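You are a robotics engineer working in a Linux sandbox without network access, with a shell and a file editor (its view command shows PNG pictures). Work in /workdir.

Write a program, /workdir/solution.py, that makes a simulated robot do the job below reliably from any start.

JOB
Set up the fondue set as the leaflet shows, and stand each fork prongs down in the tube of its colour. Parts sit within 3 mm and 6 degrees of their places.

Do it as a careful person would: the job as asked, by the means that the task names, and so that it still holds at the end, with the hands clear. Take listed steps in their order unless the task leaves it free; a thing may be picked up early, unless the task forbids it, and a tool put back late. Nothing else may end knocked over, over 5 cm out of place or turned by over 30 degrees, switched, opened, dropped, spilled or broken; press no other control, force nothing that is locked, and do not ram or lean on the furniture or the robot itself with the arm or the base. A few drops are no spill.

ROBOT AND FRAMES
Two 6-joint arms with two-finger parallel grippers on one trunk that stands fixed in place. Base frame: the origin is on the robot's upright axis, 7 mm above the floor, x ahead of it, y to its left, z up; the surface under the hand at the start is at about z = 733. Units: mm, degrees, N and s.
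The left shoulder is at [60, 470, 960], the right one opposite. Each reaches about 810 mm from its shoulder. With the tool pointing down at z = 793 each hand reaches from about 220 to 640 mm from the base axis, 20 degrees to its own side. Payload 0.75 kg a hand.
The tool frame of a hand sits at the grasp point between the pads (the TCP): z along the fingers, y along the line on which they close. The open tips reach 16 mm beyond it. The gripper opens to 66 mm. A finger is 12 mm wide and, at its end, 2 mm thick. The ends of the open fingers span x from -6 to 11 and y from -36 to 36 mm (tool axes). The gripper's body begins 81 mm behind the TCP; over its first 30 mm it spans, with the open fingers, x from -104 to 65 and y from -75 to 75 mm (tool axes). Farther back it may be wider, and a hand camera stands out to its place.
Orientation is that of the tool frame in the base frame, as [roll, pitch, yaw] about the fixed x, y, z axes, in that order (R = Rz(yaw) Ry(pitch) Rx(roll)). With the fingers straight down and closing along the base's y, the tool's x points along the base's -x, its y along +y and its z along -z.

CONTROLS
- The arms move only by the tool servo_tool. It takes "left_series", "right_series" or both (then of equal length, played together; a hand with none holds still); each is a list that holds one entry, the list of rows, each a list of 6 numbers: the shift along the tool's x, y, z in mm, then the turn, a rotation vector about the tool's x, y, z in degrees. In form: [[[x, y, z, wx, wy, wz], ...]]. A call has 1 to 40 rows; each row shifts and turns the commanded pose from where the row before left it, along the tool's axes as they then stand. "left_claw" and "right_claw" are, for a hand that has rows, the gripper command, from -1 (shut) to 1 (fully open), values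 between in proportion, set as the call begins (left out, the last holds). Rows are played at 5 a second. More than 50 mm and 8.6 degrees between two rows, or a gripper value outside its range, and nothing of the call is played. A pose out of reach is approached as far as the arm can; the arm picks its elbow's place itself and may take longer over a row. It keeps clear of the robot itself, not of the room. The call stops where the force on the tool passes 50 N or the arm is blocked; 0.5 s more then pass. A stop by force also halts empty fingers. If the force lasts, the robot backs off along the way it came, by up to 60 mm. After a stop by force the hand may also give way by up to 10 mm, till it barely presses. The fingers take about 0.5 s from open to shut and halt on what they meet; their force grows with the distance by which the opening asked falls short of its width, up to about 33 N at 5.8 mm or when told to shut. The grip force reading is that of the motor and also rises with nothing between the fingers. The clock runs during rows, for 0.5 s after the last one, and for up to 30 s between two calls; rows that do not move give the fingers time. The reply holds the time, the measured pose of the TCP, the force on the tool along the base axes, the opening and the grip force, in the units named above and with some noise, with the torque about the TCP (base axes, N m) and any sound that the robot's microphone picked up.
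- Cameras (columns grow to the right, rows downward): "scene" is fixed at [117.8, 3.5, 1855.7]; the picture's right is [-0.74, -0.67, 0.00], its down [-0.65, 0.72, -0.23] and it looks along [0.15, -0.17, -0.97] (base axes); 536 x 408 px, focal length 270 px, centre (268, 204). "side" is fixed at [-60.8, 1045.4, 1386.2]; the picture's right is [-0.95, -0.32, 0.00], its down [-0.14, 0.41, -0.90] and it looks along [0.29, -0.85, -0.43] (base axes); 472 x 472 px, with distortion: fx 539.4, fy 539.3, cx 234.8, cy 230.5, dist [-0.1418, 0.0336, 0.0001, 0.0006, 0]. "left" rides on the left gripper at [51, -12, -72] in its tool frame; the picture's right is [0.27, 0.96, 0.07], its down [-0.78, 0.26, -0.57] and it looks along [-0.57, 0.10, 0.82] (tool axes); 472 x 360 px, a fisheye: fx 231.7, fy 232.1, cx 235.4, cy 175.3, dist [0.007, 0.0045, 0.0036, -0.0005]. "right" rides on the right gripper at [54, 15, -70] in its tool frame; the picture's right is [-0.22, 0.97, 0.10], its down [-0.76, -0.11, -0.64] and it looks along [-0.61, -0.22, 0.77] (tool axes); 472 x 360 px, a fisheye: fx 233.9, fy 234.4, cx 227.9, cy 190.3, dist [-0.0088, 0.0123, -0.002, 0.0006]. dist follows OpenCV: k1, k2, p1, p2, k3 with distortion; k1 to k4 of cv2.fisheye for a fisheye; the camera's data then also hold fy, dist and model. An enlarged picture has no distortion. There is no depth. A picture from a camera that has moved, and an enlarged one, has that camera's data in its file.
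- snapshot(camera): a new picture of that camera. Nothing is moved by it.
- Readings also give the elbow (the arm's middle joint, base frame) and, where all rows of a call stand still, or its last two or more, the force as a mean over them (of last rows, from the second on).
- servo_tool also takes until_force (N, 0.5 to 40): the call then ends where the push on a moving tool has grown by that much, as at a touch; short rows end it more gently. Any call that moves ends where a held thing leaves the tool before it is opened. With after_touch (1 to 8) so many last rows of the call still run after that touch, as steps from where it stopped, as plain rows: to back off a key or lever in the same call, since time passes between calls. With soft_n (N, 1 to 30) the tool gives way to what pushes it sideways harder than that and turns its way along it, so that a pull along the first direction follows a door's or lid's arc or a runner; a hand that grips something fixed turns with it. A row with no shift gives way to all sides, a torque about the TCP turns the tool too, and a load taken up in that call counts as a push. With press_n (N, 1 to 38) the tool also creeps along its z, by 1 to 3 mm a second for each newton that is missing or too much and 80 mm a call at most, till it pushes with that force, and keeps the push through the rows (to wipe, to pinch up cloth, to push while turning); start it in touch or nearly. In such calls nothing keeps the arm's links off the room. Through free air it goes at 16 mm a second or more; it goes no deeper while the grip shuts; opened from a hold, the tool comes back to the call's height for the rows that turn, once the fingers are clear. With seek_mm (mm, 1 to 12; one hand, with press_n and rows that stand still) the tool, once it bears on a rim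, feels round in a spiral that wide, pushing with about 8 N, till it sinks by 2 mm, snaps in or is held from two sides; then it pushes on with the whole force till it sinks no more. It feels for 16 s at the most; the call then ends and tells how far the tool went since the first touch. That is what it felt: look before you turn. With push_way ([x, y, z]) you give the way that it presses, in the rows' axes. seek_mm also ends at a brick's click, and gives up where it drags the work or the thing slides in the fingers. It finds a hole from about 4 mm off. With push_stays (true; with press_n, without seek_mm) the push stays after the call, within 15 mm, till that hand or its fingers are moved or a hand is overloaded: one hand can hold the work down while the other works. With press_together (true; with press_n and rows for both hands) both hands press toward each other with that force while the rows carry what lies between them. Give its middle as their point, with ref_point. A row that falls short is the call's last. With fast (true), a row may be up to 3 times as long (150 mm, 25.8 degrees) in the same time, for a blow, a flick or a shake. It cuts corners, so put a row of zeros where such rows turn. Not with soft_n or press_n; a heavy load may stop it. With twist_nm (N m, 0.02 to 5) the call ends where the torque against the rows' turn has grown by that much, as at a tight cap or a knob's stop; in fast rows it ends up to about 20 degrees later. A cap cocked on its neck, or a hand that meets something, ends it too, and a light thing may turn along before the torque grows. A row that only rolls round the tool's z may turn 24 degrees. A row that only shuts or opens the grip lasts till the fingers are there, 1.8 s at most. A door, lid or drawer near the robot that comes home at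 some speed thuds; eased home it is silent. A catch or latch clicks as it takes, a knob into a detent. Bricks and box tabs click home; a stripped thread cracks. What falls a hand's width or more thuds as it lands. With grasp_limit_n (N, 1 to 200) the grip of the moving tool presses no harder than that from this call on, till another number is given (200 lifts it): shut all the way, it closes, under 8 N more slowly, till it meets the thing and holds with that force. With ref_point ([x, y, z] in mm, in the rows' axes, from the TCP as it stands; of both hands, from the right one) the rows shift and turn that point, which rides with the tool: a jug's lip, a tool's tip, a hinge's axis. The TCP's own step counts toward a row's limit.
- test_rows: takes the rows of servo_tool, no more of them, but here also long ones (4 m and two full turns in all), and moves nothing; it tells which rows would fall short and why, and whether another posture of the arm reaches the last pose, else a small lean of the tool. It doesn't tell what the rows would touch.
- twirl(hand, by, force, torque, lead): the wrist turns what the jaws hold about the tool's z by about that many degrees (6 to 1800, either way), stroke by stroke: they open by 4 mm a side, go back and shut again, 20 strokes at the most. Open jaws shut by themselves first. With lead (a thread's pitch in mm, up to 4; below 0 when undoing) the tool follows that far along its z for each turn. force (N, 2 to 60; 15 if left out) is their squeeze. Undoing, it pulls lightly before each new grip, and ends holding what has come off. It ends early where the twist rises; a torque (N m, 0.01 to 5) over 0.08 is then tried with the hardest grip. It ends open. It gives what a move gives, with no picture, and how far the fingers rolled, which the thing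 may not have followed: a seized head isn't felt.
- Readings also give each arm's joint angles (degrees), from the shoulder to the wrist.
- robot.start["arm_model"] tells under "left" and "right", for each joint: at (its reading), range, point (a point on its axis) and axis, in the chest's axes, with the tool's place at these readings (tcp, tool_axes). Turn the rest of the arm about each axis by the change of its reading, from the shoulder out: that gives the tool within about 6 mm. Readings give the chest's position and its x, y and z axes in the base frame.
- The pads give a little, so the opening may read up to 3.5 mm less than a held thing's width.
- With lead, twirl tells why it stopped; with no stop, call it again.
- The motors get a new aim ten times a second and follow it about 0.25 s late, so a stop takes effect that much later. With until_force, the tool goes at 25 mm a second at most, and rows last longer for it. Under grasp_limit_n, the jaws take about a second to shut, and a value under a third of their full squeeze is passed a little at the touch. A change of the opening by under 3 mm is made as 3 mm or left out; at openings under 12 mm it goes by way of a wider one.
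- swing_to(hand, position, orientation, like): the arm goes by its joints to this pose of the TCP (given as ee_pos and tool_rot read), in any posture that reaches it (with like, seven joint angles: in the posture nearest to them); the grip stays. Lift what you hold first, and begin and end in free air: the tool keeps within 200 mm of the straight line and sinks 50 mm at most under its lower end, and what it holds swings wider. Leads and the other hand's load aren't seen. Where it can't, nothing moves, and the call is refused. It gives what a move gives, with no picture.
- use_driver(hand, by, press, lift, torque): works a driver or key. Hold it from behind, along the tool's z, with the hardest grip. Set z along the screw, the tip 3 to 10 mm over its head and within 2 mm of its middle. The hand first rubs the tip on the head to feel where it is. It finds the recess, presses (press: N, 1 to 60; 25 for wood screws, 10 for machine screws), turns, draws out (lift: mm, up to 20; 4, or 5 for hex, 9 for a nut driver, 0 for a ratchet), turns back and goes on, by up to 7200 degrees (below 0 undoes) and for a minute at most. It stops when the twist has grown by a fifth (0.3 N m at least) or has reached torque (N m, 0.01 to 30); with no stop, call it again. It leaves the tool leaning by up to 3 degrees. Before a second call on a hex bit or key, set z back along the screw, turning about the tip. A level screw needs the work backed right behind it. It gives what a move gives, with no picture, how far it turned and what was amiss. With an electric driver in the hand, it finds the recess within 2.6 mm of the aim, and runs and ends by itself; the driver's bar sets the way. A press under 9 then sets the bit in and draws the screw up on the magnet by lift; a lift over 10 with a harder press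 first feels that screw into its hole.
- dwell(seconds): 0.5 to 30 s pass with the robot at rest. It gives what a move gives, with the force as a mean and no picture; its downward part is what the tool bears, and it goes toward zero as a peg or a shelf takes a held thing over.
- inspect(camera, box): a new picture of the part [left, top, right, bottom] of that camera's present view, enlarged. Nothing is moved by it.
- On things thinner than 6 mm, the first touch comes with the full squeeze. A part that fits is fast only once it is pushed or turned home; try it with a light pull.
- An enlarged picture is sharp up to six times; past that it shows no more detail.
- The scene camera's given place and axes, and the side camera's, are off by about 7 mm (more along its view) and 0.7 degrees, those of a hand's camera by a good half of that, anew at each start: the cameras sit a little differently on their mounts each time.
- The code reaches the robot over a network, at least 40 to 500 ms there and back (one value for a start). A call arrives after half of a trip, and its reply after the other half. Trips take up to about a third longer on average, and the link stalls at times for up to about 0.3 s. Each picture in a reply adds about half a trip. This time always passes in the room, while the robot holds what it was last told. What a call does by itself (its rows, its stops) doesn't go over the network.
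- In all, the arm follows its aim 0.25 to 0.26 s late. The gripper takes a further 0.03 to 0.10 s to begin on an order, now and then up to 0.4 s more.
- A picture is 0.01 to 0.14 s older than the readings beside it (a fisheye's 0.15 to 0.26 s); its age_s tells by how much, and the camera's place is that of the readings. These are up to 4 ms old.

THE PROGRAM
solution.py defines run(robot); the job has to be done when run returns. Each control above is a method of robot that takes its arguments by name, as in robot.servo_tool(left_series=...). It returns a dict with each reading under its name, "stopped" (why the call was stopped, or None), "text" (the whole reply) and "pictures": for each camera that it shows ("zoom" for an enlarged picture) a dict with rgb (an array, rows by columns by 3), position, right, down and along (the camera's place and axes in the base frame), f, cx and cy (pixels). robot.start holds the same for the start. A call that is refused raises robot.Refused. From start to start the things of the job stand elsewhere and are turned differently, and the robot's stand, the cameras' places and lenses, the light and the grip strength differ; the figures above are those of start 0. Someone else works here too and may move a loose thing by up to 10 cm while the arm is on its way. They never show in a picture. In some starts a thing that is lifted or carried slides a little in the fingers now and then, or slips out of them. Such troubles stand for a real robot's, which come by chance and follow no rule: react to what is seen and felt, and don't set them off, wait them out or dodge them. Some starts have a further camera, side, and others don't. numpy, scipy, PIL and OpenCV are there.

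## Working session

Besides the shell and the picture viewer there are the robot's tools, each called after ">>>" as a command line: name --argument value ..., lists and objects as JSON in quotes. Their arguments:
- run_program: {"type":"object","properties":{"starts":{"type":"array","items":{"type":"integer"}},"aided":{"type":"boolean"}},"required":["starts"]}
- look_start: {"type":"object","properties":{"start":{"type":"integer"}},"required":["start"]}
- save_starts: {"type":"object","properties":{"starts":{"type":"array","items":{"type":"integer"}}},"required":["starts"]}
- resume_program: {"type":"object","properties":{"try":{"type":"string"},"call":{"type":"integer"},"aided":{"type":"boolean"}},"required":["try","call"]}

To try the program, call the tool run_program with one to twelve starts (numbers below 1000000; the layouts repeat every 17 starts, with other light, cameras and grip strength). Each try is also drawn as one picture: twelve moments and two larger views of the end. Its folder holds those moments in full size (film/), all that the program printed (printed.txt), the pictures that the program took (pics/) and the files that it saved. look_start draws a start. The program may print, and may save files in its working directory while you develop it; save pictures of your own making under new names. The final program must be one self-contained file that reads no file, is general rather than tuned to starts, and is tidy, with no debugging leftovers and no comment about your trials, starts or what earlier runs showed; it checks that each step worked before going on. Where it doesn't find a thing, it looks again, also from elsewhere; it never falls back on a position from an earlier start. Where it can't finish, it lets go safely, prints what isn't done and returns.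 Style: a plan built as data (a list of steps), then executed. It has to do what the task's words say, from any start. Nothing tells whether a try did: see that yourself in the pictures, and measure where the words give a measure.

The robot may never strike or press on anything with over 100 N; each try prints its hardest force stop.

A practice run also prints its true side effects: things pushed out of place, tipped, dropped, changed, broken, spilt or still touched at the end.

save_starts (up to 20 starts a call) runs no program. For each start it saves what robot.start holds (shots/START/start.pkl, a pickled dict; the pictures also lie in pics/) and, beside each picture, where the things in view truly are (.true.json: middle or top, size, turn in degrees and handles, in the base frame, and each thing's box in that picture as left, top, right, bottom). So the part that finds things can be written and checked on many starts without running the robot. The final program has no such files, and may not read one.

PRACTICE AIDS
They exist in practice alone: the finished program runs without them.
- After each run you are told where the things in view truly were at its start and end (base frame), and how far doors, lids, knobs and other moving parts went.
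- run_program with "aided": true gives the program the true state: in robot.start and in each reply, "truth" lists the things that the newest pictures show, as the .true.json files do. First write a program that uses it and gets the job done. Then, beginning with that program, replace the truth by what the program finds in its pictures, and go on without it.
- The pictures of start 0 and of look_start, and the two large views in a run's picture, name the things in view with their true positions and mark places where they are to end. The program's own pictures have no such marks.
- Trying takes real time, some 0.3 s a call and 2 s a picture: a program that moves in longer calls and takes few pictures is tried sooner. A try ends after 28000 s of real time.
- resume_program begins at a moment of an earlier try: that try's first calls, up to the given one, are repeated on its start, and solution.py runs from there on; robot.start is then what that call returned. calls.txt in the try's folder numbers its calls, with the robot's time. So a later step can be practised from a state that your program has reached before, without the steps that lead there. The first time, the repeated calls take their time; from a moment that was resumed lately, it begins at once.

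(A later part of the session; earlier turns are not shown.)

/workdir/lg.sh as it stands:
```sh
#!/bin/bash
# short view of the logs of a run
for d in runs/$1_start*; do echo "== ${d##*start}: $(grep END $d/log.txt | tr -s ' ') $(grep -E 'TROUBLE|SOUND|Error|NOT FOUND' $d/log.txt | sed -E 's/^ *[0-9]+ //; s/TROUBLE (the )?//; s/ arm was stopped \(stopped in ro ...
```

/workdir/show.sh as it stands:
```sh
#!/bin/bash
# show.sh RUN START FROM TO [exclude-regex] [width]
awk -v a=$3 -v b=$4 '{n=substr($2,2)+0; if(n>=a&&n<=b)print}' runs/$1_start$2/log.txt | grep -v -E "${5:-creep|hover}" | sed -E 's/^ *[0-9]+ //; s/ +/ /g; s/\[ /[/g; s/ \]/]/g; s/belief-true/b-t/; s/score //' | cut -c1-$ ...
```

```bash
cd /workdir && grep -l -i "hand_over\|handover" runs/*/solution.py | cut -d/ -f2 | tr '\n' ' '; awk '/def hand_over|def handover|def meeting/{p=1} p{print; n++} n>48{exit}' runs/027_start1/solution.py; ./lg.sh 027 5 | cut -c1-330; cat x_ring.py | head -40; grep -h "TRIAL" runs/037*/log.txt | sed -E 's/^ *[0-9]+ #[0-9]+ TRIAL//' | cut -c1-90 | head -50
```

```text
027_start1 027_start2 027_start7 027_start8 028_start1 028_start12 028_start13 028_start2     def hand_overs(self, thing, spot, picks, ends):
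        """The best moves that hold a thing out at a spot, with the cost of the other hand's going on from there."""
        for arm, (costs, spins) in picks.items():
            taker, (costs, turns) = self.world.other_arm(arm), self.grasp_costs(arm, thing, spot, costs, most=30)
            for k in np.argsort(costs)[:min(3, np.isfinite(costs).sum())]:
                grasp, place = thing.kind.grasps[k], spot @ turns[k]
                with arm.supposed(place @ grasp.at, thing, grasp.opening):
                    onward = self.grasp_costs(taker, thing, place, ends[taker], most=100)[0].min()
                yield Move(costs[k] + onward, arm, grasp, spins[k], place)

    @staticmethod
    def cheapest(arm, kind, costs, spins, spot=None):
        k = np.argmin(costs)
        return Move(costs[k], arm, kind.grasps[k], spins[k], spot)

    def free_places(self, thing, height=0.0):
        """Poses in which a thing has room on the table or at a height over it, and a cost for how tight each one is."""
        kind, rest = thing.kind, thing.kind.rests[0]
        period, middle = kind.period if tilt_of(rest) < 45 else 360, apply(rest, kind.shape.middle)
        corners, inset = self.ground[:, 0], 0.6 * np.ptp(apply(rest, kind.points)[:, :2], axis=0).min() / 2 + 8
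        places = np.array([self.world.table.pose @ flat(x, y, height, yaw) @ shift(*-middle[:2]) @ rest
                           for x, y in itertools.product(*map(np.arange, corners.min(0), corners.max(0), (25, 25)))
                           if cv2.pointPolygonTest(self.ground, (float(x), float(y)), True) > inset
                           for yaw in np.arange(0, period or 1, 20)])
        outline = carried(places, thin_out(kind.points, 15))
        space = room(self.obstacles(thing) + [(MOUNT, HERE)], outline)
        inward = unit(np.diff(corners, axis=0, append=corners[:1])[:, ::-1] * [-1, 1])
        inside = (outline[..., :2] @ inward.T - (corners * inward).sum(1)).min((1, 2))
        keep = (space > 14) & (inside > -0.5 * inset)
        return places[keep], 2 * (1 - space[keep] / AMPLE) ** 2

    def spots(self, thing, *moves, count=8):
        """Free places that promise easy moves, each move given as the costs of the grasps for each arm."""
        kind, (places, bounds) = thing.kind, self.free_places(thing, HOVER * thing.kind.handed)
        grips = kind.turns[:, None] @ kind.grips
        lying = kind.rests[0] @ grips
        spins, grasps = np.nonzero((lying[..., 2, 2] < -0.3) & (np.abs(lying[..., 2, 1]) < 0.1))
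        for move in moves:
            least = np.full(len(places), np.inf)
            for arm, costs in move.items():
                usable = np.isin(grasps, np.argsort(costs)[:min(16, np.isfinite(costs).sum())])
                for spin, grasp in zip(spins[usable], grasps[usable]):
                    efforts = self.effort(arm, places @ grips[spin, grasp], HOVER, kind.mass)
                    least = np.minimum(least, costs[grasp] + efforts)
            bounds += least
        chosen = []
        for k in np.argsort(bounds)[:np.isfinite(bounds).sum()]:
            if len(chosen) < count and all(sum(gap(places[k], other)) > 45 for other in chosen):
                chosen.append(places[k])
== 1:  86 #39 END real 76 ValueError: attempt to get argmin of an empty sequence;
     offers+-12
== 2:  76 #38 END real 72 ValueError: attempt to get argmin of an empty sequence;
     offers+-12
== 7:  79 #42 END real 75 ValueError: attempt to get argmin of an empty sequence;
     offers+-12
== 8:  42 #23 END real 54 #23 slab isn't where it was;
     offers+-12
def set_grasps(depth,leans):
    global FAR_LEANS
    FAR_LEANS=leans; RING.grasps=all_round(ring_pinches(depth,0.0),(-15,15,45,75)); RING.grips=np.array([g.at for g in RING.grasps])
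def experiment(robot):
    k=Worker(robot); w=k.world
    for _ in range(3):
        if attempt(k,k.prepare): break
    def tr(arm):
        robot.snapshot(camera=arm.side); t=[t for t in G['truth'] if t['name']=='iron ring']
        return '%d/%d/%.1f'%(t[0]['centre'][2]-w.table.pose[2,3],t[0]['tilt'],arm.opening) if t else '?'
    def trial(depth,lean,force):
        set_grasps(depth,(-lean,lean)); m=k.planner.slide_for(k.locate([w.ring]),None)
        if not m: log('RES',depth,lean,force,'none'); return
        a=m.arm; a.grip(44,1,grasp_limit_n=force); k.seize(w.ring,m); p=a.hand.pose; out=[tr(a)]; F=G['reply'].get(a.side+'_grip_force')
        try:
            for z in (6,14,24,40): a.straight(shift(z=z)@p,4); out.append(tr(a))
            a.note(robot.dwell(seconds=30)); out.append(tr(a)); a.straight(shift(z=2)@p,6)
        except Trouble: out.append('SLIP')
        log('RES',a.side,depth,lean,force,F,*out); a.grip(44); k.back_off(a); k.look_over()
    for t in ((7.5,38,200),(11,38,200),(7.5,14,200),(7.5,38,12),(5.5,27,200),(3.9,14,14),(3.9,14,200)): attempt(k,trial,*t)
```

```bash
cd /workdir && ./lg.sh 028 6 | cut -c1-330; n=$(grep "MOVE iron" runs/028_start12/log.txt | head -1 | awk '{print substr($2,2)}'); ./show.sh 028 12 $n $((n+62)) 'pic|creep|hover|survey' 120; grep -h "RES" runs/037_start46/log.txt | sed -E 's/^ *[0-9]+ #[0-9]+ RES//' | cut -c1-110
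```

```text
== 1:  1013 #653 END real 803 
     offers+-9
== 12:  408 #217 END real 311 #41 there is no way to grip the burner cup and to put it in ;#153 right stop 7 slip;#217 left stop 12 slip;
     offers+-9
== 13:  893 #632 END real 722 #46 burner cup isn't where it was;#418 right stop 8 slip;#445 right stop 15 slip;#501 right stop 10 slip;#529 right stop 12 slip;#619 right stop 12 slip;
   cup* 0.5/1.4;  tin 0.67 cov 0.70  offers+-9
== 2:  851 #616 END real 709 #399 right stop 5 slip;#451 right stop 12 slip;#510 right stop 11 slip;
    cup 0.66  offers+-9
#62 creep err [0.1 -0.4 0.4] 0.4 sl 0+0+-+ open 18.2
#62 sink [0.1 -0.4 0.4]
#63 grip 0 -> 3.8 29.5
#64 straight err [1. 1.5 0.8] 0.1 open 3.8
#65 pic 10 burner cup 0.82 len 251 d [1.2 -1.3 0.2 -0.1 0.1 2.2] 
#65 burner cup tilt 0.4 true [12.1 -226.2 57.5] yaw -124 tilt 0 b-t [-1. 0.4 -0.3]
#66 travel right err [-0.7 -1.2 -1.4] q [38 53 58 -17 43 -144] open 3.8
#67 pic 11 slab 0.68 len 303 d [0.2 -0.4 0.1 -0. -0.1 0.1] 
#67 pic 11 burner cup 0.83 len 249 d [0.3 0.1 0.8 0.2 0.4 0.] 
#67 burner cup tilt 0.8 true [-50.5 -26.1 58.5] yaw -14 tilt 1 b-t [-0.5 -0.2 -0.2]
#68 creep err [-1.3 0.3 -1.8] 0.8 sl 0+0--0 open 3.8
#68 hover 13 [-1.3 0.3 13.8]
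#69 pic 12 slab 0.68 len 356 d [-0.1 -0.4 0.4 0. -0. 0.] 
#69 pic 12 burner cup 0.84 len 247 d [0. 0. 0. 0.1 0. -0.] 
#69 burner cup tilt 0.9 true [-51.5 -27.1 42.5] yaw -14 tilt 1 b-t [-0.3 0.1 -0.6]
#70 creep err [-1. 0.3 -1.3] 0.4 sl ++0--+ open 3.8
#71 creep err [0.7 -0.4 0.3] 0.7 sl 0-0--+ open 3.8
#72 creep err [0.5 0.4 1.1] 0.7 sl 000++- open 3.8
#72 hover 8.5 [0.5 0.4 9.9]
#73 creep err [0.5 0.1 1.] 0.7 sl 0+0--+ open 3.8
#74 creep err [0.5 0.6 2.2] 0.7 sl 0+0--+ open 3.8
#75 creep err [0.6 0.5 2.1] 0.8 sl 0+0-+- open 3.8
#76 creep err [0.8 0.3 4.5] 0.8 sl 0+0--+ open 3.8
#76 sink [0.8 0.3 2.9]
#77 pic 13 slab 0.65 len 321 d [0.1 -0.2 0.3 0. -0. 0.] 
#77 pic 13 burner cup 0.78 len 224 d [0. -0. 0.1 0. 0. 0.] 
#77 burner cup tilt 0.8 true [-51.5 -26.1 31.5] yaw -14 tilt 1 b-t [-0.6 0.7 -0.8]
#77 entered True 3.4 0.7
#78 creep err [0.7 0.2 -1.4] 0.9 sl 000++- open 3.8
#78 hover 2 [0.7 0.2 1.7]
#79 creep err [0.5 0.5 1.7] 0.8 sl 0+0++- open 3.8
#80 creep err [0.9 0.4 4.] 0.9 sl 0+0--- open 3.8
#80 sink [0.9 0.4 1.]
#81 grip 15.8 -> 15.7 0.1
#82 straight err [1.3 0.6 2.7] 0.6 open 15.7
#83 pic 14 slab 0.73 len 221 d [-0.3 0.2 -0.2 0. -0. 0.] 
#83 pic 14 burner cup 0.78 len 295 d [0.7 -0.7 -0.4 0.1 -0.2 0.] 
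#83 burner cup tilt 0.0 true [-51.5 -26.1 27.5] yaw -14 tilt 0 b-t [-0.3 0. 0.1]
#83 DONE burner cup error 0.08 [0.2 0.1 -0.2 0.1 -0.2 0.1] true [-51.5 -26.1 27.5] yaw -14 tilt 0 b-t [-0.3 0. 0.2]
#97 survey slab 0.69/2842, leaf 0.65/1661, caqu 0.72/1312, ring 0.74/1113, rest 0.66/681, bloc 0.69/520, cove 0.78/764, cup* 0.74/
#97 MOVE fuel tin right cost 4.4 grasp 8 final real 156
#98 travel right err [-0.4 -0.2 -0.1] q [45 37 92 -19 87 -22] open 66.1
#99 pic 16 fuel tin 0.84 len 217 d [1.1 0.3 -0.2 0. -0.1 0.] 
#99 fuel tin tilt 0.0 true [160.8 -243.8 13.5] yaw -165 tilt 0 b-t [-0.9 -1.6 0.3]
#100 creep err [0. 0. 0.3] 0.6 sl 0+0--+ open 66.1
#101 creep err [-0.2 -0.3 -0.4] 0.6 sl 0+00-+ open 66.1
#101 hover 13 [-0.2 -0.3 12.6]
#102 pic 17 fuel tin 0.81 len 214 d [0.3 0.1 0.1 -0. 0. 0.] 
#102 fuel tin tilt 0.0 true [160.8 -243.8 13.5] yaw -165 tilt 0 b-t [-0.9 -1.5 0.3]
#103 creep err [-0.3 -0.4 0.3] 0.7 sl 0+00-+ open 66.1
#103 hover 4 [-0.3 -0.4 4.3]
#104 creep err [0.2 0.2 -0.9] 0.9 sl 0+0+-+ open 66.1
#104 sink [0.2 0.2 -0.9]
#105 grip 0 -> 57.4 30.2
#106 straight err [0.8 0.9 0.4] 0.4 open 57.4
#107 pic 18 fuel tin 0.78 len 204 d [-0.4 -0.5 0.4 -0.3 0.2 0.1] 
#107 fuel tin tilt 0.6 true [160.8 -243.8 59.5] yaw -165 tilt 0 b-t [-1.9 -0.7 -0.2]
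#108 travel right err [0.3 0. 0.1] q [42 48 66 -29 33 -133] open 57.4
#109 pic 19 slab 0.67 len 181 d [-0.2 -0.1 0.1 -0.1 -0. -0.] 
#109 pic 19 burner cup 0.75 len 48 d [-0. -0.2 0.1 -0.2 -0. 0.6] 
#109 pic 19 fuel tin 0.84 len 204 d [0. -0. 0. 0.1 0. 0.] 
#109 fuel tin tilt 0.4 true [-45. 0.8 78.5] yaw -44 tilt 0 b-t [-0. -0.7 -0.9]
#110 creep err [0.3 0.1 0.6] 0.2 sl 0+0--+ open 57.4
#111 creep err [-0.7 -0.1 -2.3] 0.4 sl 0+0--+ open 57.4
#112 creep err [-0.6 -0.7 -1.4] 0.4 sl 0-0-++ open 57.4
#112 hover 25 [-0.6 -0.7 23.6]
#113 pic 20 slab 0.70 len 62 d [0.1 -0.8 0. 0. -0. -0.4] 
#113 pic 20 burner cup 0.74 len 41 d [0.1 0.1 -0.1 0. 0. 0.3] 
#113 pic 20 fuel tin 0.85 len 205 d [0. -0. 0. 0. -0. 0.] 
#113 fuel tin tilt 0.6 true [-45. -0.2 59.5] yaw -44 tilt 0 b-t [0.2 -0.2 -0.5]
#114 creep err [0.1 1.2 1.] 0.6 sl 0+0--+ open 57.4
#115 creep err [0.5 0.4 -0.5] 0.4 sl 000-++ open 57.4
#115 hover 20.5 [0.5 0.4 21.]
#116 creep err [1.3 -0.1 1.2] 0.2 sl 0+0--+ open 57.4
#117 creep err [-0. 0.4 0.8] 0.4 sl 0+0+-0 open 57.4
#118 creep err [-0.2 0.6 0.7] 0.6 sl 0+0--+ open 57.4
#119 creep err [-0.7 0.5 -0.3] 0.5 sl 0+0--+ open 57.4
#119 sink [-0.7 0.5 2.4]
#121 creep err [-0.5 0.2 -0.7] 0.5 sl 000-++ open 57.4
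#121 hover 2 [-0.5 0.2 1.9]
#122 creep err [1. 0.4 1.6] 0.4 sl 0+0--+ open 57.4
#123 creep err [0.3 0.5 0.3] 0.4 sl 0+0++- open 57.4
#123 sink [0.3 0.5 -0.2]
#124 grip 66.0 -> 66.1 0.1
#125 straight err [-0.2 -0.9 0.1] 0.2 open 66.1
#126 pic 22 slab 0.79 len 90 d [0. 0.2 0.1 0. -0. 0.] 
#126 pic 22 fuel tin 0.81 len 218 d [0.9 0.9 -1. 0.1 -0.1 -0.] 
#126 fuel tin tilt 0.2 true [-44. -0.2 34.5] yaw -44 tilt 0 b-t [-0.4 -0.1 -0.1]
#126 DONE fuel tin error 0.16 [0.6 -0.4 -0.4 0. -0.2 -74.8] true [-44. -0.2 34.5] yaw -44 tilt 0 b-t [-0.4 -0.2 0.1]
#140 survey slab 0.70/2798, leaf 0.65/1662, caqu 0.72/1312, ring 0.74/1113, rest 0.66/681, bloc 0.69/521, cove 0.78/765, cup* 0.76
#140 MOVE burner cover right cost 0.9 grasp 10 final real 211
#141 travel right err [1. -1.3 2.] q [70 39 87 -39 46 90] open 25.9
#142 pic 24 burner cover 0.80 len 424 d [1.2 0.2 -0.6 -0.3 -0.1 0.] 
#142 burner cover tilt 0.2 true [-121.1 -233.9 7.5] yaw 7 tilt 0 b-t [-0.7 0.3 -0.9]
#143 creep err [0.3 -0.7 0.4] 0.4 sl 0+0--+ open 25.9
#144 creep err [0.2 -1.3 -1.2] 0.4 sl 0+0--+ open 25.9
#144 hover 13 [0.2 -1.3 11.8]
#145 pic 25 burner cover 0.79 len 272 d [0.4 -0.3 0. -0.1 0. -0.] 
#145 burner cover tilt 0.3 true [-121.1 -233.9 7.5] yaw 7 tilt 0 b-t [-0.6 0.3 -0.7]
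#146 creep err [0.4 1.9 1.2] 0.8 sl 0+0--+ open 25.9
#147 creep err [0.4 -0. -0.8] 0.5 sl 000++- open 25.9
#147 hover 4 [0.4 -0. 4.3]
#148 creep err [0.5 -0. 1.5] 0.6 sl 0+0--+ open 25.9
#149 creep err [0.3 0.5 0.] 0.8 sl 0+0+-+ open 25.9
#149 sink [0.3 0.5 0.]
#150 grip 0 -> 10.8 30.5
#151 straight err [0.5 -1.5 0.4] 0.4 open 10.8
#152 pic 26 burner cover 0.77 len 84 d [-0.1 -0.5 0.2 -0.1 0.3 0.1] 
#152 burner cover tilt 0.6 true [-119.1 -234. 52.5] yaw 7 tilt 0 b-t [-1. 0.5 -0.1]
#153 STOPPED [2.7, 3.5, 3.6] [-50.8, -16.5, 0.0, 103.8, -0.3, 93.2, -0.9] 66.1 [3.9, 6.7, 0.3] [59.4, 37.0, 0.0, 82.9, -31.5, 43.7
#153 TROUBLE the right arm was stopped (stopped in row 7 (right hand): the held thing left the tool; the commanded pose is now the
#167 find burner cover (array([407.1, -19.4, 745.7]), 0, 'true [-101.4 -193.3 7.5] yaw -9 tilt 0 b-t [-1.2 0.5 -0.7]')
#167 survey slab 0.70/2795, leaf 0.65/1661, caqu 0.71/1312, ring 0.74/1113, rest 0.65/681, bloc 0.69/517, cup* 0.77/481, tin* 0.69
#167 MOVE burner cover right cost 1.6 grasp 11 final real 242
#168 travel right err [-0.1 0.3 0.8] q [63 45 72 -23 59 84] open 25.9
#169 pic 28 burner cover 0.78 len 384 d [0.8 0.9 -0.7 -0. -0.2 0.2] 
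#169 burner cover tilt 0.1 true [-101.4 -193.3 7.5] yaw -9 tilt 0 b-t [-1. 0.6 -1.]
#170 creep err [-0.4 0.2 0.1] 0.4 sl 0+0--+ open 25.9
#171 creep err [-0.8 -0.9 -1.6] 0.6 sl 0+0--+ open 25.9
#172 creep err [-0.1 0.1 -0.3] 0.5 sl 0-0--+ open 25.9
#172 hover 13 [-0.1 0.1 12.7]
#173 pic 29 burner cover 0.78 len 312 d [-0. 0.1 0.4 -0.2 0.1 -0.1] 
#173 burner cover tilt 0.2 true [-101.4 -193.3 7.5] yaw -9 tilt 0 b-t [-1.1 0.6 -0.8]
#174 creep err [-0.2 -1. -0.3] 0.8 sl 0+0--+ open 25.9
#174 hover 4 [-0.2 -1. 3.7]
#175 creep err [0.9 0.7 1.1] 0.7 sl 0+0--+ open 25.9
#176 creep err [0.9 -0.1 -0.3] 0.8 sl 0+0++- open 25.9
#176 sink [0.9 -0.1 -0.3]
#177 grip 0 -> 10.8 30.0
#178 straight err [1.1 1.7 2.2] 0.3 open 10.8
#179 pic 30 burner cover 0.76 len 93 d [0.3 -0.6 0.4 -0.1 0.7 -0.2] 
#179 burner cover tilt 0.9 true [-103.4 -192.2 54.5] yaw -9 tilt 0 b-t [-1.1 0.2 -0.]
#180 travel right err [-0. -1.1 -1.] q [42 47 63 -12 53 33] open 10.8
#181 pic 31 slab 0.69 len 531 d [0.2 0.4 0.7 -0.1 -0.2 0.2] 
#181 pic 31 burner cup 0.70 len 231 d [-0.1 0.1 -0.4 -0.2 0.2 0.] 
#181 pic 31 fuel tin 0.00 len 0 d [-0. -0. 0. 0. 0. 0.] MISS
#181 pic 31 burner cover 0.68 len 95 d [0. 0. -0. -0. -0. -0.1] 
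#181 burner cover tilt 0.4 true [-36.5 -26.4 80.5] yaw 15 tilt 0 b-t [-0.8 -0.1 -0.6]
#182 creep err [1. -0.4 0.4] 0.3 sl 0+00-0 open 10.8
#183 creep err [1. 0. 1.6] 0.3 sl 0+0+-- open 10.8
#184 creep err [0. 0.1 -0.6] 0.1 sl 000++- open 10.8
#184 hover 17 [0. 0.1 16.4]
#185 pic 32 slab 0.62 len 328 d [0.1 -0.4 0.3 -0.1 -0.1 -0.] 
#185 pic 32 fuel tin 0.00 len 0 d [0. -0. 0. 0. 0. 0.] MISS
#185 pic 32 burner cover 0.67 len 94 d [0. 0. -0. -0. -0. -0.1] 
#185 burner cover tilt 0.1 true [-37.5 -26.4 63.5] yaw 15 tilt 1 b-t [-0.6 0.6 -0.7]
#186 creep err [-0.4 0.4 -0.2] 0.3 sl 0+0+-+ open 10.8
#186 hover 12.5 [-0.4 0.4 12.3]
#187 creep err [-1. 0.5 -0.] 0.4 sl 0+0--+ open 10.8
#188 creep err [-0.2 -1.2 -0.4] 0.7 sl 0+0--+ open 10.8
#188 sink [-0.2 -1.2 1.4]
#189 pic 33 slab 0.58 len 36 d [0.1 1.5 0.2 0. 0. 1.5] 
#189 pic 33 burner cup 0.73 len 77 d [-0. -0.2 0.1 0.1 0. -1.4] 
#189 pic 33 fuel tin 0.00 len 0 d [-0. 0. -0. 0. 0. 0.] MISS
#189 pic 33 burner cover 0.75 len 92 d [0. -0. 0. -0. -0.1 -0.] 
#189 burner cover tilt 0.5 true [-36.5 -26.4 48.5] yaw 15 tilt 1 b-t [-0.7 0.3 -0.5]
#189 entered True 1.5 1.0
#190 creep err [0.4 -0.8 -0.1] 0.7 sl 000+-- open 10.8
#191 creep err [0.4 -0.6 0.] 0.7 sl 000+-- open 10.8
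#191 hover 2 [0.4 -0.6 1.1]
#192 creep err [-0.7 -0.5 -0.4] 0.7 sl 0+0+-- open 10.8
#192 sink [-0.7 -0.5 -0.9]
#193 grip 22.8 -> 22.8 0.0
#194 straight err [-0.1 0.5 0.5] 0.3 open 22.8
#195 pic 34 slab 0.66 len 518 d [-0.3 0. 0.2 -0. -0. 0.] 
#195 pic 34 burner cover 0.79 len 326 d [0.2 0.5 -1.3 0. 0. -0.] 
#195 burner cover tilt 0.2 true [-37.5 -27.3 46.5] yaw 15 tilt 0 b-t [0. 0.8 -1.3]
#195 DONE burner cover error 0.32 [0.5 -0.7 -1.1 -0. 0. -0.4] true [-37.5 -27.3 46.5] yaw 15 tilt 0 b-t [0. 0.7 -1.1]
#208 survey slab 0.68/2719, leaf 0.65/1662, caqu 0.72/1312, ring 0.70/1113, rest 0.65/681, bloc 0.70/517, cove* 0.65/664, cup* 0.7
#209 travel left err [-0.8 1.4 -0.6] q [-31 37 89 -28 40 66] open 44.1
#210 pic 36 iron ring 0.80 len 641 d [1. 1.3 0.7 0.2 0.3 0.3] 
#210 iron ring tilt 0.2 true [-275.8 -41.2 14.5] yaw -146 tilt 0 b-t [-1.4 0.5 -1.]
#211 creep err [-0.5 1. 0.1] 0.7 sl 0+0--+ open 44.1
#212 creep err [-0.3 1. 0.1] 0.8 sl 0+0--+ open 44.1
#212 hover 13 [-0.3 1. 13.1]
#213 pic 37 iron ring 0.81 len 471 d [0.1 0.1 0.2 0. 0. 0.] 
#213 iron ring tilt 0.2 true [-275.8 -41.2 14.5] yaw -146 tilt 0 b-t [-1.4 0.5 -1.]
#214 creep err [-1.1 -0. 0.] 0.5 sl 0+0--+ open 44.1
#214 hover 4 [-1.1 -0. 4.]
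#215 creep err [-2.2 0.5 -2.] 0.4 sl 0+0--+ open 44.1
#215 sink [-2.2 0.5 -2.]
#216 grip 0 -> 25.9 29.8
#217 STOPPED [0.3, -0.7, 0.2] [31.2, 36.8, 0.0, 88.5, 27.7, 39.9, -65.0] 0.0
#217 TROUBLE the left arm was stopped (stopped in row 12 (left hand): the held thing left the tool; the commanded pose is now the 
#217 Traceback (most recent call last):
#217 FINAL burner cup tries 2 error 0.14 true [-51.5 -26.1 27.5] yaw -14 tilt 0 b-t [-0.2 -0.1 -0.2]
#217 FINAL fuel tin tries 1 error 0.17 true [-44. -0.2 34.5] yaw -44 tilt 0 b-t [-0.4 -0.2 0.]
#217 FINAL burner cover tries 2 error 0.32 true [-37.5 -27.3 46.5] yaw 15 tilt 0 b-t [0. 0.7 -1.1]
#217 END real 311
 left 7.5 38 200 None 14/0/26.0 14/0/26.0 18/3/26.0 30/3/26.0 48/2/26.0 48/2/26.0
 left 11 38 200 None 14/0/26.0 15/1/26.0 21/5/26.0 32/5/26.0 48/5/26.0 47/7/26.0
 left 7.5 14 200 None 14/0/26.0 15/1/26.0 19/4/26.0 28/5/26.0 45/5/26.0 45/5/26.0
 left 7.5 38 12 None 14/0/26.0 14/0/27.3 SLIP
 left 5.5 27 200 None 14/0/26.0 14/0/26.0 18/3/26.0 23/8/26.0 SLIP
 left 3.9 14 14 None 14/0/26.5 14/0/26.0 17/4/26.3 SLIP
 left 3.9 14 200 None 14/0/26.0 14/0/26.0 17/4/26.0 SLIP
```

```bash
cd /workdir && ls && wc -l src/*.py && cat src/j_work.py
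```

```text
__pycache__
build.sh
calib1.py
calib2.py
calib3.py
calib4.py
calib5.py
calib6.py
calib7.py
cov.sh
dev.py
dev_tail.py
devtools.py
exp1.py
exp2.py
exp_head.py
fin.sh
fing.py
fing2.py
fric.py
grip0.py
leaf.py
lg.sh
m.png
montage.py
offers.py
ortho0.py
picks.py
pics
runs
shapes_dev.py
shots
show.sh
solution.py
src
src_bak4
src_bak5
src_bak7
src_bak8
src_bak9
start0
sub.py
t2.py
t_a.py
t_col.py
t_div.py
t_edges.py
t_el.py
t_fe.py
t_fr.py
t_g.py
t_head.py
t_ho.py
t_hov.py
t_j.py
t_j2.py
t_lay.py
t_lift.py
t_map.py
t_mem.py
t_mount.py
t_mv.py
t_plan.py
t_pot.py
t_q.py
t_q2.py
t_ring.py
t_rp.py
t_rq.py
t_rr.py
t_rs.py
t_sat.py
t_see.py
t_st.py
t_stop.py
t_sv.py
t_top.py
t_tq.py
t_v.py
t_vis.py
t_why.py
tab.py
truth.py
v
x_ctl.py
x_drag.py
x_force.py
x_keep.py
x_modes.py
x_mount.py
x_pot.py
x_probe.py
x_ring.py
x_ring2.py
x_str.py
x_sync.py
x_tip.py
x_views.py
   123 src/a_geo.py
   184 src/b_shape.py
   157 src/c_parts.py
   249 src/d_view.py
   102 src/e_belief.py
    97 src/f_top.py
   378 src/g_arm.py
   247 src/h_world.py
   300 src/i_plan.py
   473 src/j_work.py
    76 src/k_main.py
  2386 total


# ---------------------------------------------------------------------------
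# Skills: calibrating, finding, picking, placing and recovering
# ---------------------------------------------------------------------------

# Where a part is offered in turn until it goes in: along and across the hand, in units of the step's play.
OFFERS = ((0, 0), (0, 0), (1, 0), (-1, 0), (0, 1), (0, -1), (2, 0), (-2, 0), (0, 2), (0, -2), (3, 0), (-3, 0))
# The parts of the table at which a hand's camera looks for a thing that doesn't show from above.
LOOKOUTS = ((420, -200), (420, 150), (400, -480), (400, 400), (620, -300), (620, 100))


@dataclass(eq=False)
class Step:
    """One part and its place on the slab."""
    text: str
    parts: list             # any loose one of these serves
    place: np.ndarray
    depth: float            # how far the part sinks into, or over, what takes it
    stage: int = 0          # the steps of one stage may come in any order
    guides: tuple = ()      # the steps whose parts take this one
    after: tuple = ()       # other steps that have to be done first
    play: float = 1.0       # by how many millimetres an offer is moved after one that failed
    allowed: tuple = (3.0, 6.0)     # how far off, and how far turned, it may seem; more if its place holds it captive
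    part: Thing = None      # the part that is in the place
    riders: tuple = ()      # the steps whose parts are resting on it
    tries: int = 0
    done: bool = False

    def error(self):
        """How far the part is from its place, as a share of what is allowed."""
        off, kind = inverse(self.place) @ self.part.local, self.part.kind
        yaw = wrap(yaw_of(off), kind.period) if kind.period and not kind.slender else 0.0
        aside = max(norm(apply(off - HERE, share * kind.shape.middle * [1, 1, 0])[:2]) for share in (0, 1))
        distance = math.hypot(aside, max(off[2, 3], 0.3 * -off[2, 3]))
        return max(distance / self.allowed[0], math.hypot(tilt_of(off), yaw) / self.allowed[1])

    def passes(self):
        """Whether the part is well within its limits; with each try, less is asked."""
        return self.error() < min(0.6 + 0.1 * self.tries, 1.0)


class Worker:
    def __init__(self, robot):
        self.robot, self.world = robot, World(robot)
        self.planner = Planner(self.world)
        self.shunned = []       # the grasps that were tried since a step last went well
        self.slides_left = 4

    # Getting about

    @staticmethod
    def parking(arm):
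        return flat(230, 680 * arm.sign, 1080, 50 * arm.sign) @ turn(1, 180)

    def go(self, arm, tool):
        if not arm.friction.plausible:
            arm.regain()
        path, arm.ceiling = self.planner.route(arm, tool), -np.inf
        arm.follow(path)

    def travel(self, arm, tool):
        """Takes a hand to a pose; the other one gets out of the way unless it holds something."""
        other = self.world.other_arm(arm)
        if not other.held:
            self.park(other)
        self.go(arm, tool)
        arm.ceiling = tool[2, 3]

    def park(self, *arms):
        """Parks these hands, the highest first."""
        for arm in sorted(arms, key=lambda arm: -arm.hand.pose[2, 3]):
            if not arm.parked:
                self.go(arm, self.parking(arm))
                arm.parked = True

    def swing_away(self, arm):
        """Parks a hand that is high above the table, from any posture."""
        arm.swing(self.parking(arm))
        arm.parked = True

    def go_to_see(self, arm, points, distances, seen_from=(), apart=None, along=np.zeros(3)):
        views = self.planner.viewpoints(arm, points, distances, seen_from, apart, along)
        if len(views):
            self.travel(arm, views[0])
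        return len(views) > 0

    # Finding things

    def prepare(self):
        """Finds the things and calibrates the arms; returns the tube of each colour."""
        world = self.world
        for arm in world.arms:
            self.swing_away(arm)
        world.survey()
        self.locate([world.slab])
        for arm in world.arms:
            self.calibrate(arm)
        shot = self.look_over()
        self.locate([world.slab])
        self.planner.mark_ground()
        return world.tube_colours(shot)

    def calibrate(self, arm):
        """Learns how the camera sits from the fingers, and the errors of the joints from views of the slab."""
        world, seen_from, misses = self.world, [], 0
        while len(seen_from) < 3 + misses:
            points = apply(world.slab.pose, SLAB.points)
            if not self.go_to_see(arm, points[::20], (170, 230, 300), seen_from, world.slab):
                break
            if not seen_from:
                self.find_mount(arm)
                arm.grip(WIDEST)
            seen_from.append(arm.joints)
            shot = world.shots(arm, points, 1)[0]
            fit = world.measure(shot, world.slab, news=False)
            if fit.score > SEEN + max(0.06 - 0.03 * misses, 0):
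                world.absorb(shot, world.slab, fit)
            elif (misses := misses + 1) > 3 or not world.still_there(world.slab):
                raise Trouble("the slab isn't where it was")

    def find_mount(self, arm):
        """Fits the fingers at three openings, and takes the fit that agrees best with the other two."""
        world, found = self.world, []
        for opening in (30, 42, 54):
            arm.grip(opening, 5)
            ends = [(x, y * (opening / 2 + 6), z) for x, z in ((-8, 0), (10, FINGER_TIP + 12)) for y in (-1, 1)]
            shot = world.shots(arm, apply(arm.hand.pose, ends), 1)[0]
            sighting = Sighting(shot.image, seen_fingers(arm.opening))
            found.append((shot, sighting.fit(shot.back @ arm.hand.pose, world.belief.doubt(arm.hand, arm.camera), 16)))
        shot, fit = min(found, key=lambda entry: sum(gap(entry[1].at, other.at)[0] for _, other in found))
        if not fit.good:
            raise Trouble(f"the {arm.side} camera doesn't show the fingers")
        world.absorb(shot, arm.hand, fit)

    def locate(self, parts):
        """One of these that is loose and whose place is known; if there is none, the hands' cameras search."""
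        world, parts = self.world, [part for part in parts if not part.seated]
        for x, y in LOOKOUTS:
            if any(part.located for part in parts):
                break
            arm = next(arm for arm in world.arms if arm.sign * y > 0)
            area = apply(world.table.pose, [(x + dx, y + dy, 0) for dx in (-60, 60) for dy in (-60, 60)])
            if self.go_to_see(arm, area, (260, 330)):
                world.search(world.top_shot_by(arm), parts)
        found = [part for part in parts if part.located]
        if not found:
            raise Trouble(f"the {parts[0].name} is nowhere to be seen")
        return found[0]

    @staticmethod
    def near(thing, point, reach=110):
        points = apply(thing.pose, thing.kind.points)
        return points[np.linalg.norm(points - point, axis=1) < reach]

    # Picking

    def look_at_loose(self, arm, thing, tool):
        """Measures a thing that is about to be gripped; if it doesn't show, it may lie higher, lower or askew."""
        world = self.world
        holders = [(world.block, world.nudge(world.block))] if thing.parent is world.block else []
        askew = loose((3, 3, 8, 6, 6, 0), upright_at(thing.pose, thing.shape.middle))
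        for jolt in (world.nudge(thing), world.nudge(thing) + askew):
            if world.look(arm, self.near(thing, tool[:3, 3]), holders + [(thing, jolt)])[thing].good:
                return
        thing.missed.append(thing.middle)
        raise Trouble(f"the {thing.name} isn't where it was")

    def seize(self, thing, move):
        """Brings the fingers round a thing and shuts them."""
        arm, grasp = move.arm, move.grasp

        def tool():
            return thing.pose @ move.spin @ grasp.at

        arm.claw = grasp.opening
        self.travel(arm, shift(z=HOVER) @ tool())
        self.look_at_loose(arm, thing, tool())
        arm.hover(tool(), TIPS, 13, 1.5)
        self.look_at_loose(arm, thing, tool())
        arm.hover(tool(), TIPS, 4, 1.2)
        if arm.sink(tool(), TIPS) > 3.2:
            raise Trouble(f"the fingers don't get down to the {thing.name}")
        arm.grip(0)
        if arm.empty or not -4.5 < arm.opening - grasp.width < 3:
            arm.grip(grasp.opening)
            thing.missed.append(thing.middle)
            raise Trouble(f"the fingers didn't close on the {thing.name}")

    def draw_in_slab(self):
        """Slides the slab nearer if it has been pushed out of the arms' reach."""
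        world, slab = self.world, self.locate([self.world.slab])
        while self.slides_left and (move := self.planner.slab_move()):
            self.slides_left -= 1
            self.seize(slab, move)
            arm, start = move.arm, move.arm.hand.pose
            with contextlib.suppress(Trouble):
                arm.straight(move.spot @ inverse(slab.pose) @ start, 3)
                arm.relax()
            arm.grip(move.grasp.opening)
            slab.put(world.table, shift(*arm.offset(start, TIPS)[:2]) @ slab.local, loose((5, 5, 0.2, 0.1, 0.1, 6)))
            self.recover()
            self.look_over()
            self.locate([slab])

    def pick(self, thing, move):
        arm = move.arm
        self.seize(thing, move)
        self.take(arm, thing, move)
        arm.straight(shift(z=HOVER) @ arm.hand.pose, 0.3 * arm.pace)
        self.look_in_hand(arm)

    def take(self, arm, thing, move):
        """From now on the thing rides in the hand. The pads have centred it, and may have turned a thin wall."""
        local, spin = inverse(arm.hand.pose) @ thing.pose @ move.spin, adjoint(inverse(move.spin))
        doubt = spin @ self.world.belief.doubt(thing, arm.hand) @ spin.T
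        doubt += loose((0.4, 0.6, 0.4, 1, 0.5, 1 if move.grasp.width > 6 else 3.5), move.grasp.at @ shift(z=10))
        local[1, 3] -= (local @ move.grasp.at)[1, 3]
        arm.held, arm.source = thing, (thing.parent, thing.pose)
        thing.put(arm.hand, local, doubt)
        thing.seated, thing.missed = False, []
        arm.load(thing.kind.mass)

    @staticmethod
    def slide(arm):
        """The covariance of a slide in the fingers. A fork's swing can be told only if its prongs are in view."""
        thing = arm.held
        swing = 0.7 if thing.kind.slender and not arm.faces(thing.local[None, :3, 3])[0] else 5
        return loose((3, 0.4, 3, 0.6 * swing, swing, 1.5), inverse(thing.local) @ shift(z=10))

    def look_in_hand(self, arm):
        thing, slide = arm.held, self.slide(arm)
        sinking = loose((0, 0, 12, 0, 0, 0), upright_at(thing.pose, thing.shape.middle))
        for reach, jolt in ((110, slide), (155, 6 * slide), (155, 3 * slide + sinking)):
            if self.world.look(arm, self.near(thing, arm.hand.pose[:3, 3], reach), [(thing, jolt)])[thing].good:
                return
        raise Trouble(f"the {thing.name} doesn't sit in the hand as it should")

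    # Placing

    def set_down(self, arm, places, costs=0.0):
        """Sets the held thing down at the best of these places on the table."""
        thing, place = arm.held, self.planner.place_for(arm, places, 35, costs)
        self.travel(arm, shift(z=35) @ place @ inverse(thing.local))
        fit = self.world.look(arm, self.near(thing, arm.hand.pose[:3, 3], 190), [(thing, self.slide(arm))])[thing]
        tool = self.planner.place_for(arm, place[None], 35) @ inverse(thing.local)
        if fit.good:
            arm.hover(tool, TIPS, 8, 3)
        if arm.sink(tool, TIPS, -1) > 15 and fit.good:
            raise Trouble(f"the {thing.name} doesn't get down to the table")
        self.let_go(arm, place, self.world.table)
        self.world.look(arm, self.near(thing, arm.hand.pose[:3, 3], 190), [(thing, self.world.nudge(thing))])

    def target_of(self, step):
        """The step's place, shifted toward the parts that take it."""
        shifts = [(guide.part.local - guide.place)[:2, 3] for guide in step.guides]
        return self.world.slab.pose @ shift(*np.mean([(0, 0), *shifts], 0)) @ step.place

    def look_at_place(self, arm, step, height):
        """Measures the held part, and then its foot against what takes it, with every camera that is near."""
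        world, thing, slide = self.world, arm.held, self.slide(arm)
        takers, found = [world.slab] + [guide.part for guide in step.guides], set()
        if thing.kind.slender:
            self.look_in_hand(arm)
        reach, around, slide = (50, 30, 0.3 * slide) if thing.kind.slender else (190, 80, slide)
        lookers = [looker for looker in (world.other_arm(arm), arm) if not looker.parked]
        for looker in lookers:
            points = np.vstack([self.near(thing, thing.pose[:3, 3] + max(step.depth - height, 0) * UP, reach),
                                self.near(world.slab, apply(self.target_of(step), step.depth * UP), around)])
            things = [(taker, None if taker in found else world.nudge(taker, 2, 1)) for taker in takers]
            fits = world.look(looker, points, things + [(thing, slide)])
            found |= {seen for seen, fit in fits.items() if fit.good}
        if found.isdisjoint(takers) and not fits[world.slab].hidden:
            raise Trouble("the slab isn't where it was")
        if thing not in found:
            self.look_in_hand(arm)

    def post_spotter(self, arm, place):
        """Brings the other hand to where its camera will see the foot of the held part at this place."""
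        world, spotter, outline = self.world, self.world.other_arm(arm), arm.held.kind.points
        points = apply(place, outline[outline[:, 2] < 65])
        with contextlib.suppress(NoWay):
            if self.go_to_see(spotter, points[some(len(points), 40)], (200, 260, 320), apart=arm.held,
                              along=arm.hand.pose[:3, 1]):
                world.look(spotter, self.near(world.slab, place[:3, 3], 200), [(world.slab, None)], 1)

    @staticmethod
    def entered(thing, target, depth):
        """Whether a part is down in what takes it, and neither caught on its rim nor beside it."""
        rises = apply(thing.pose - target, thing.kind.sole)[:, 2]
        return rises.max() < np.clip(0.7 * depth, 4.5, 10) and norm(apply(thing.pose - target, depth * UP)[:2]) < 7

    def insert(self, arm, step):
        """Brings the held part down into its place and lets go."""
        thing, rise, target = arm.held, step.depth + 25, self.target_of(step)
        spin = inverse(target) @ self.planner.place_for(arm, target @ thing.kind.turns, rise)

        def aim(along=0, across=0):
            tool = self.target_of(step) @ spin @ inverse(thing.local)
            aside = step.play * (across * tool[:3, 1] + along * np.cross(tool[:3, 1], UP))
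            return shift(*aside[:2]) @ tool, thing.local[:3, 3]

        self.travel(arm, shift(z=rise) @ aim()[0])
        self.post_spotter(arm, shift(z=step.depth + 5) @ target @ spin)
        self.look_at_place(arm, step, rise)
        for offer in OFFERS:
            self.planner.place_for(arm, (self.target_of(step) @ spin)[None], rise)
            arm.hover(*aim(), step.depth + 7, 1.5)
            self.look_at_place(arm, step, step.depth + 7)
            arm.hover(*aim(*offer), step.depth + 2.5, 0.7)
            height = arm.sink(*aim(*offer), min(0.15 * step.depth, 3))
            if height < 15:
                self.look_at_place(arm, step, height)
                if self.entered(thing, self.target_of(step) @ spin, step.depth):
                    break
        else:
            raise Trouble(f"the {thing.name} doesn't go into its place")
        self.centre(arm, step, aim)
        self.let_go(arm, self.target_of(step) @ spin, self.world.slab)

    def centre(self, arm, step, aim):
        """Eases the held part, which is down in its place, to the middle of it."""
        for lift, tolerance in zip((2, 3.5, 4.5), min(step.allowed[0] / 3, 3) * np.array([1.0, 1.3, 1.6])):
            arm.hover(*aim(), lift, 0.7 * tolerance, 5, free=False)
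            arm.sink(*aim(), 0.4)
            if arm.held.kind.level:
                self.look_at_place(arm, step, 0)
            if norm(arm.offset(*aim())[:2]) < tolerance:
                break

    def let_go(self, arm, target, onto):
        """Opens the fingers and lifts the hand clear."""
        thing = arm.held
        arm.load(0.0)
        turned = turn(2, yaw_of(thing.pose @ inverse(target))) @ target
        place = pose([*thing.pose[:2, 3], target[2, 3]], turned[:3, :3])
        arm.held, doubt = None, 0.3 + 0.12 * tilt_of(place) * thing.kind.thin
        thing.put(onto, inverse(onto.pose) @ place, loose((0, 0, doubt, doubt, doubt, 0), upright_at(place, (0, 0, 0))))
        thing.loosen(self.world.nudge(thing, 1, 1.5))
        arm.grip(min(arm.opening + RELEASE, WIDEST))
        top = apply(place, thing.kind.points)[:, 2].max()
        arm.straight(shift(z=max(HOVER, top + 20 - apply(arm.hand.pose, TIPS)[2])) @ arm.hand.pose, 10)

    def look_at_seated(self, arm, thing, place):
        """Measures a part that was put in its place, from other sides if it doesn't show."""
        world, seen_from = self.world, []
        if thing.kind.slender:
            thing.loosen(loose((1, 1, 0.5, 3, 3, 10), shift(z=25)))
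        settling = loose((3, 3, 3, 3, 3, 3 if thing.kind.period else 0))
        while True:
            points = self.near(thing, thing.middle)
            fits = [world.look(looker, points, [(world.slab, None), (thing, settling)])[thing]
                    for looker in (world.other_arm(arm), arm) if not looker.parked]
            if any(fit.good for fit in fits):
                self.bed(thing, place)
                return
            seen_from.append(arm.joints)
            if len(seen_from) > 2 or not self.go_to_see(arm, points[::5], (110, 160), seen_from, thing):
                thing.lose()
                raise Trouble(f"the {thing.name} didn't stay in its place")

    def bed(self, thing, place):
        """A part that seems to be about as low as its place, or lower, rests on what takes it."""
        if thing.local[2, 3] - place[2, 3] < 1.2:
            at = shift(z=place[2, 3] - thing.local[2, 3]) @ thing.local
            self.world.belief.absorb(thing, self.world.slab, at, np.diag([0, 0, 10, 0, 0, 0]))

    def recheck(self, step):
        """Whether a part that seemed to be out of its place passes when it is seen from near by."""
        thing = step.part
        arm = min(self.world.arms, key=lambda arm: gap(arm.shoulder, thing.pose)[0])
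        thing.loosen(self.world.nudge(thing, 1, 1.5))
        if self.go_to_see(arm, self.near(thing, thing.middle)[::5], (110, 160), apart=thing):
            self.look_at_seated(arm, thing, step.place)
        return step.passes()

    def straighten(self, step):
        """Turns a part in its place, together with the parts that rest on it."""
        world, move = self.world, self.planner.slide_for(step.part, self.target_of(step))
        if not move:
            raise Trouble(f"there is no way to grip the {step.part.name}")
        arm = move.arm
        self.seize(step.part, move)
        arm.hover(self.target_of(step) @ move.grasp.at, TIPS, 0, 0.6, 4, free=False)
        arm.relax()
        arm.grip(move.grasp.opening)
        change, parts = step.place @ inverse(step.part.local), [each.part for each in (step, *step.riders)]
        for part in parts:
            part.put(world.slab, change @ part.local, world.nudge(part, 1, 2))
        self.back_off(arm)
        shown = [(world.slab, None)] + [(part, world.nudge(part, 2, 4)) for part in parts if part.kind.has_handle]
        world.look(arm, self.near(step.part, step.part.middle), shown)

    def install(self, step):
        """Carries out one step, by way of the table if no single grasp serves."""
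        self.draw_in_slab()
        if step.part and self.recheck(step):
            return
        if step.riders:
            self.straighten(step)
            return
        thing = step.part or self.locate(step.parts)
        for _ in range(3):
            self.park(*self.world.arms)
            move = self.planner.move_for(thing, self.target_of(step), step.depth + 25, self.shunned)
            self.shunned.append(move.grasp)
            self.pick(thing, move)
            if move.spot is None:
                self.insert(move.arm, step)
                self.look_at_seated(move.arm, thing, step.place)
                thing.seated, step.part, self.shunned = True, thing, []
                return
            self.set_down(move.arm, move.spot @ thing.kind.turns)
            self.shunned.pop()
        raise Trouble(f"the {thing.name} doesn't come within reach of its place")

    # Recovering

    def look_over(self):
        self.park(*self.world.arms)
        return self.world.survey()

    @staticmethod
    def back_off(arm):
        """Lifts a hand to the height from which it came down, and notes if it has lost its load."""
        if arm.held and arm.empty:
            arm.load(0.0)
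            arm.held.lose()
            arm.held = None
        if not arm.held and not arm.claw:
            arm.grip(arm.opening + RELEASE)
        rise, arm.ceiling = arm.ceiling - arm.hand.pose[2, 3], -np.inf
        if rise > 5:
            arm.straight(shift(z=rise) @ arm.hand.pose, 10)

    def put_back(self, arm):
        """Sets the held thing down where it was taken, or on free table near there."""
        thing, (support, source) = arm.held, arm.source
        places, costs = self.planner.free_places(thing)
        costs += np.linalg.norm(carried(places, thing.shape.middle[None])[:, 0] - apply(source, thing.shape.middle),
                                axis=1) / 150
        if support is self.world.table:
            places, costs = np.concatenate([places, [source]]), np.append(costs, 0)
        turns = thing.kind.turns
        self.set_down(arm, (places[:, None] @ turns).reshape(-1, 4, 4), np.repeat(costs, len(turns)))

    def recover(self):
        """After a trouble: both hands empty and parked."""
        arms = sorted((arm for arm in self.world.arms if not arm.parked), key=lambda arm: bool(arm.held))
        for arm in arms:
            self.back_off(arm)
        for arm in arms:
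            if arm.held:
                self.put_back(arm)
            self.park(arm)

    def retreat(self):
        """The last resort: a hand lowers what it holds until it bears on something, lets go, rises and swings away."""
        for arm in self.world.arms:
            start, table = arm.hand.pose, self.world.table.pose[2, 3]
            if arm.held:
                thing = arm.held
                with contextlib.suppress(Trouble):
                    arm.sink(shift(z=table - apply(thing.pose, thing.kind.points)[:, 2].min()) @ start, TIPS)
                arm.load(0.0)
                arm.held = None
                thing.put(self.world.table, inverse(self.world.table.pose) @ thing.pose, loose((5, 5, 5, 5, 5, 5)))
                arm.grip(arm.opening + RELEASE)
            if not arm.parked:
                with contextlib.suppress(Trouble):
                    for rise in np.arange(40, table + 320 - start[2, 3], 40):
                        arm.straight(shift(z=rise) @ start)
                self.swing_away(arm)
```

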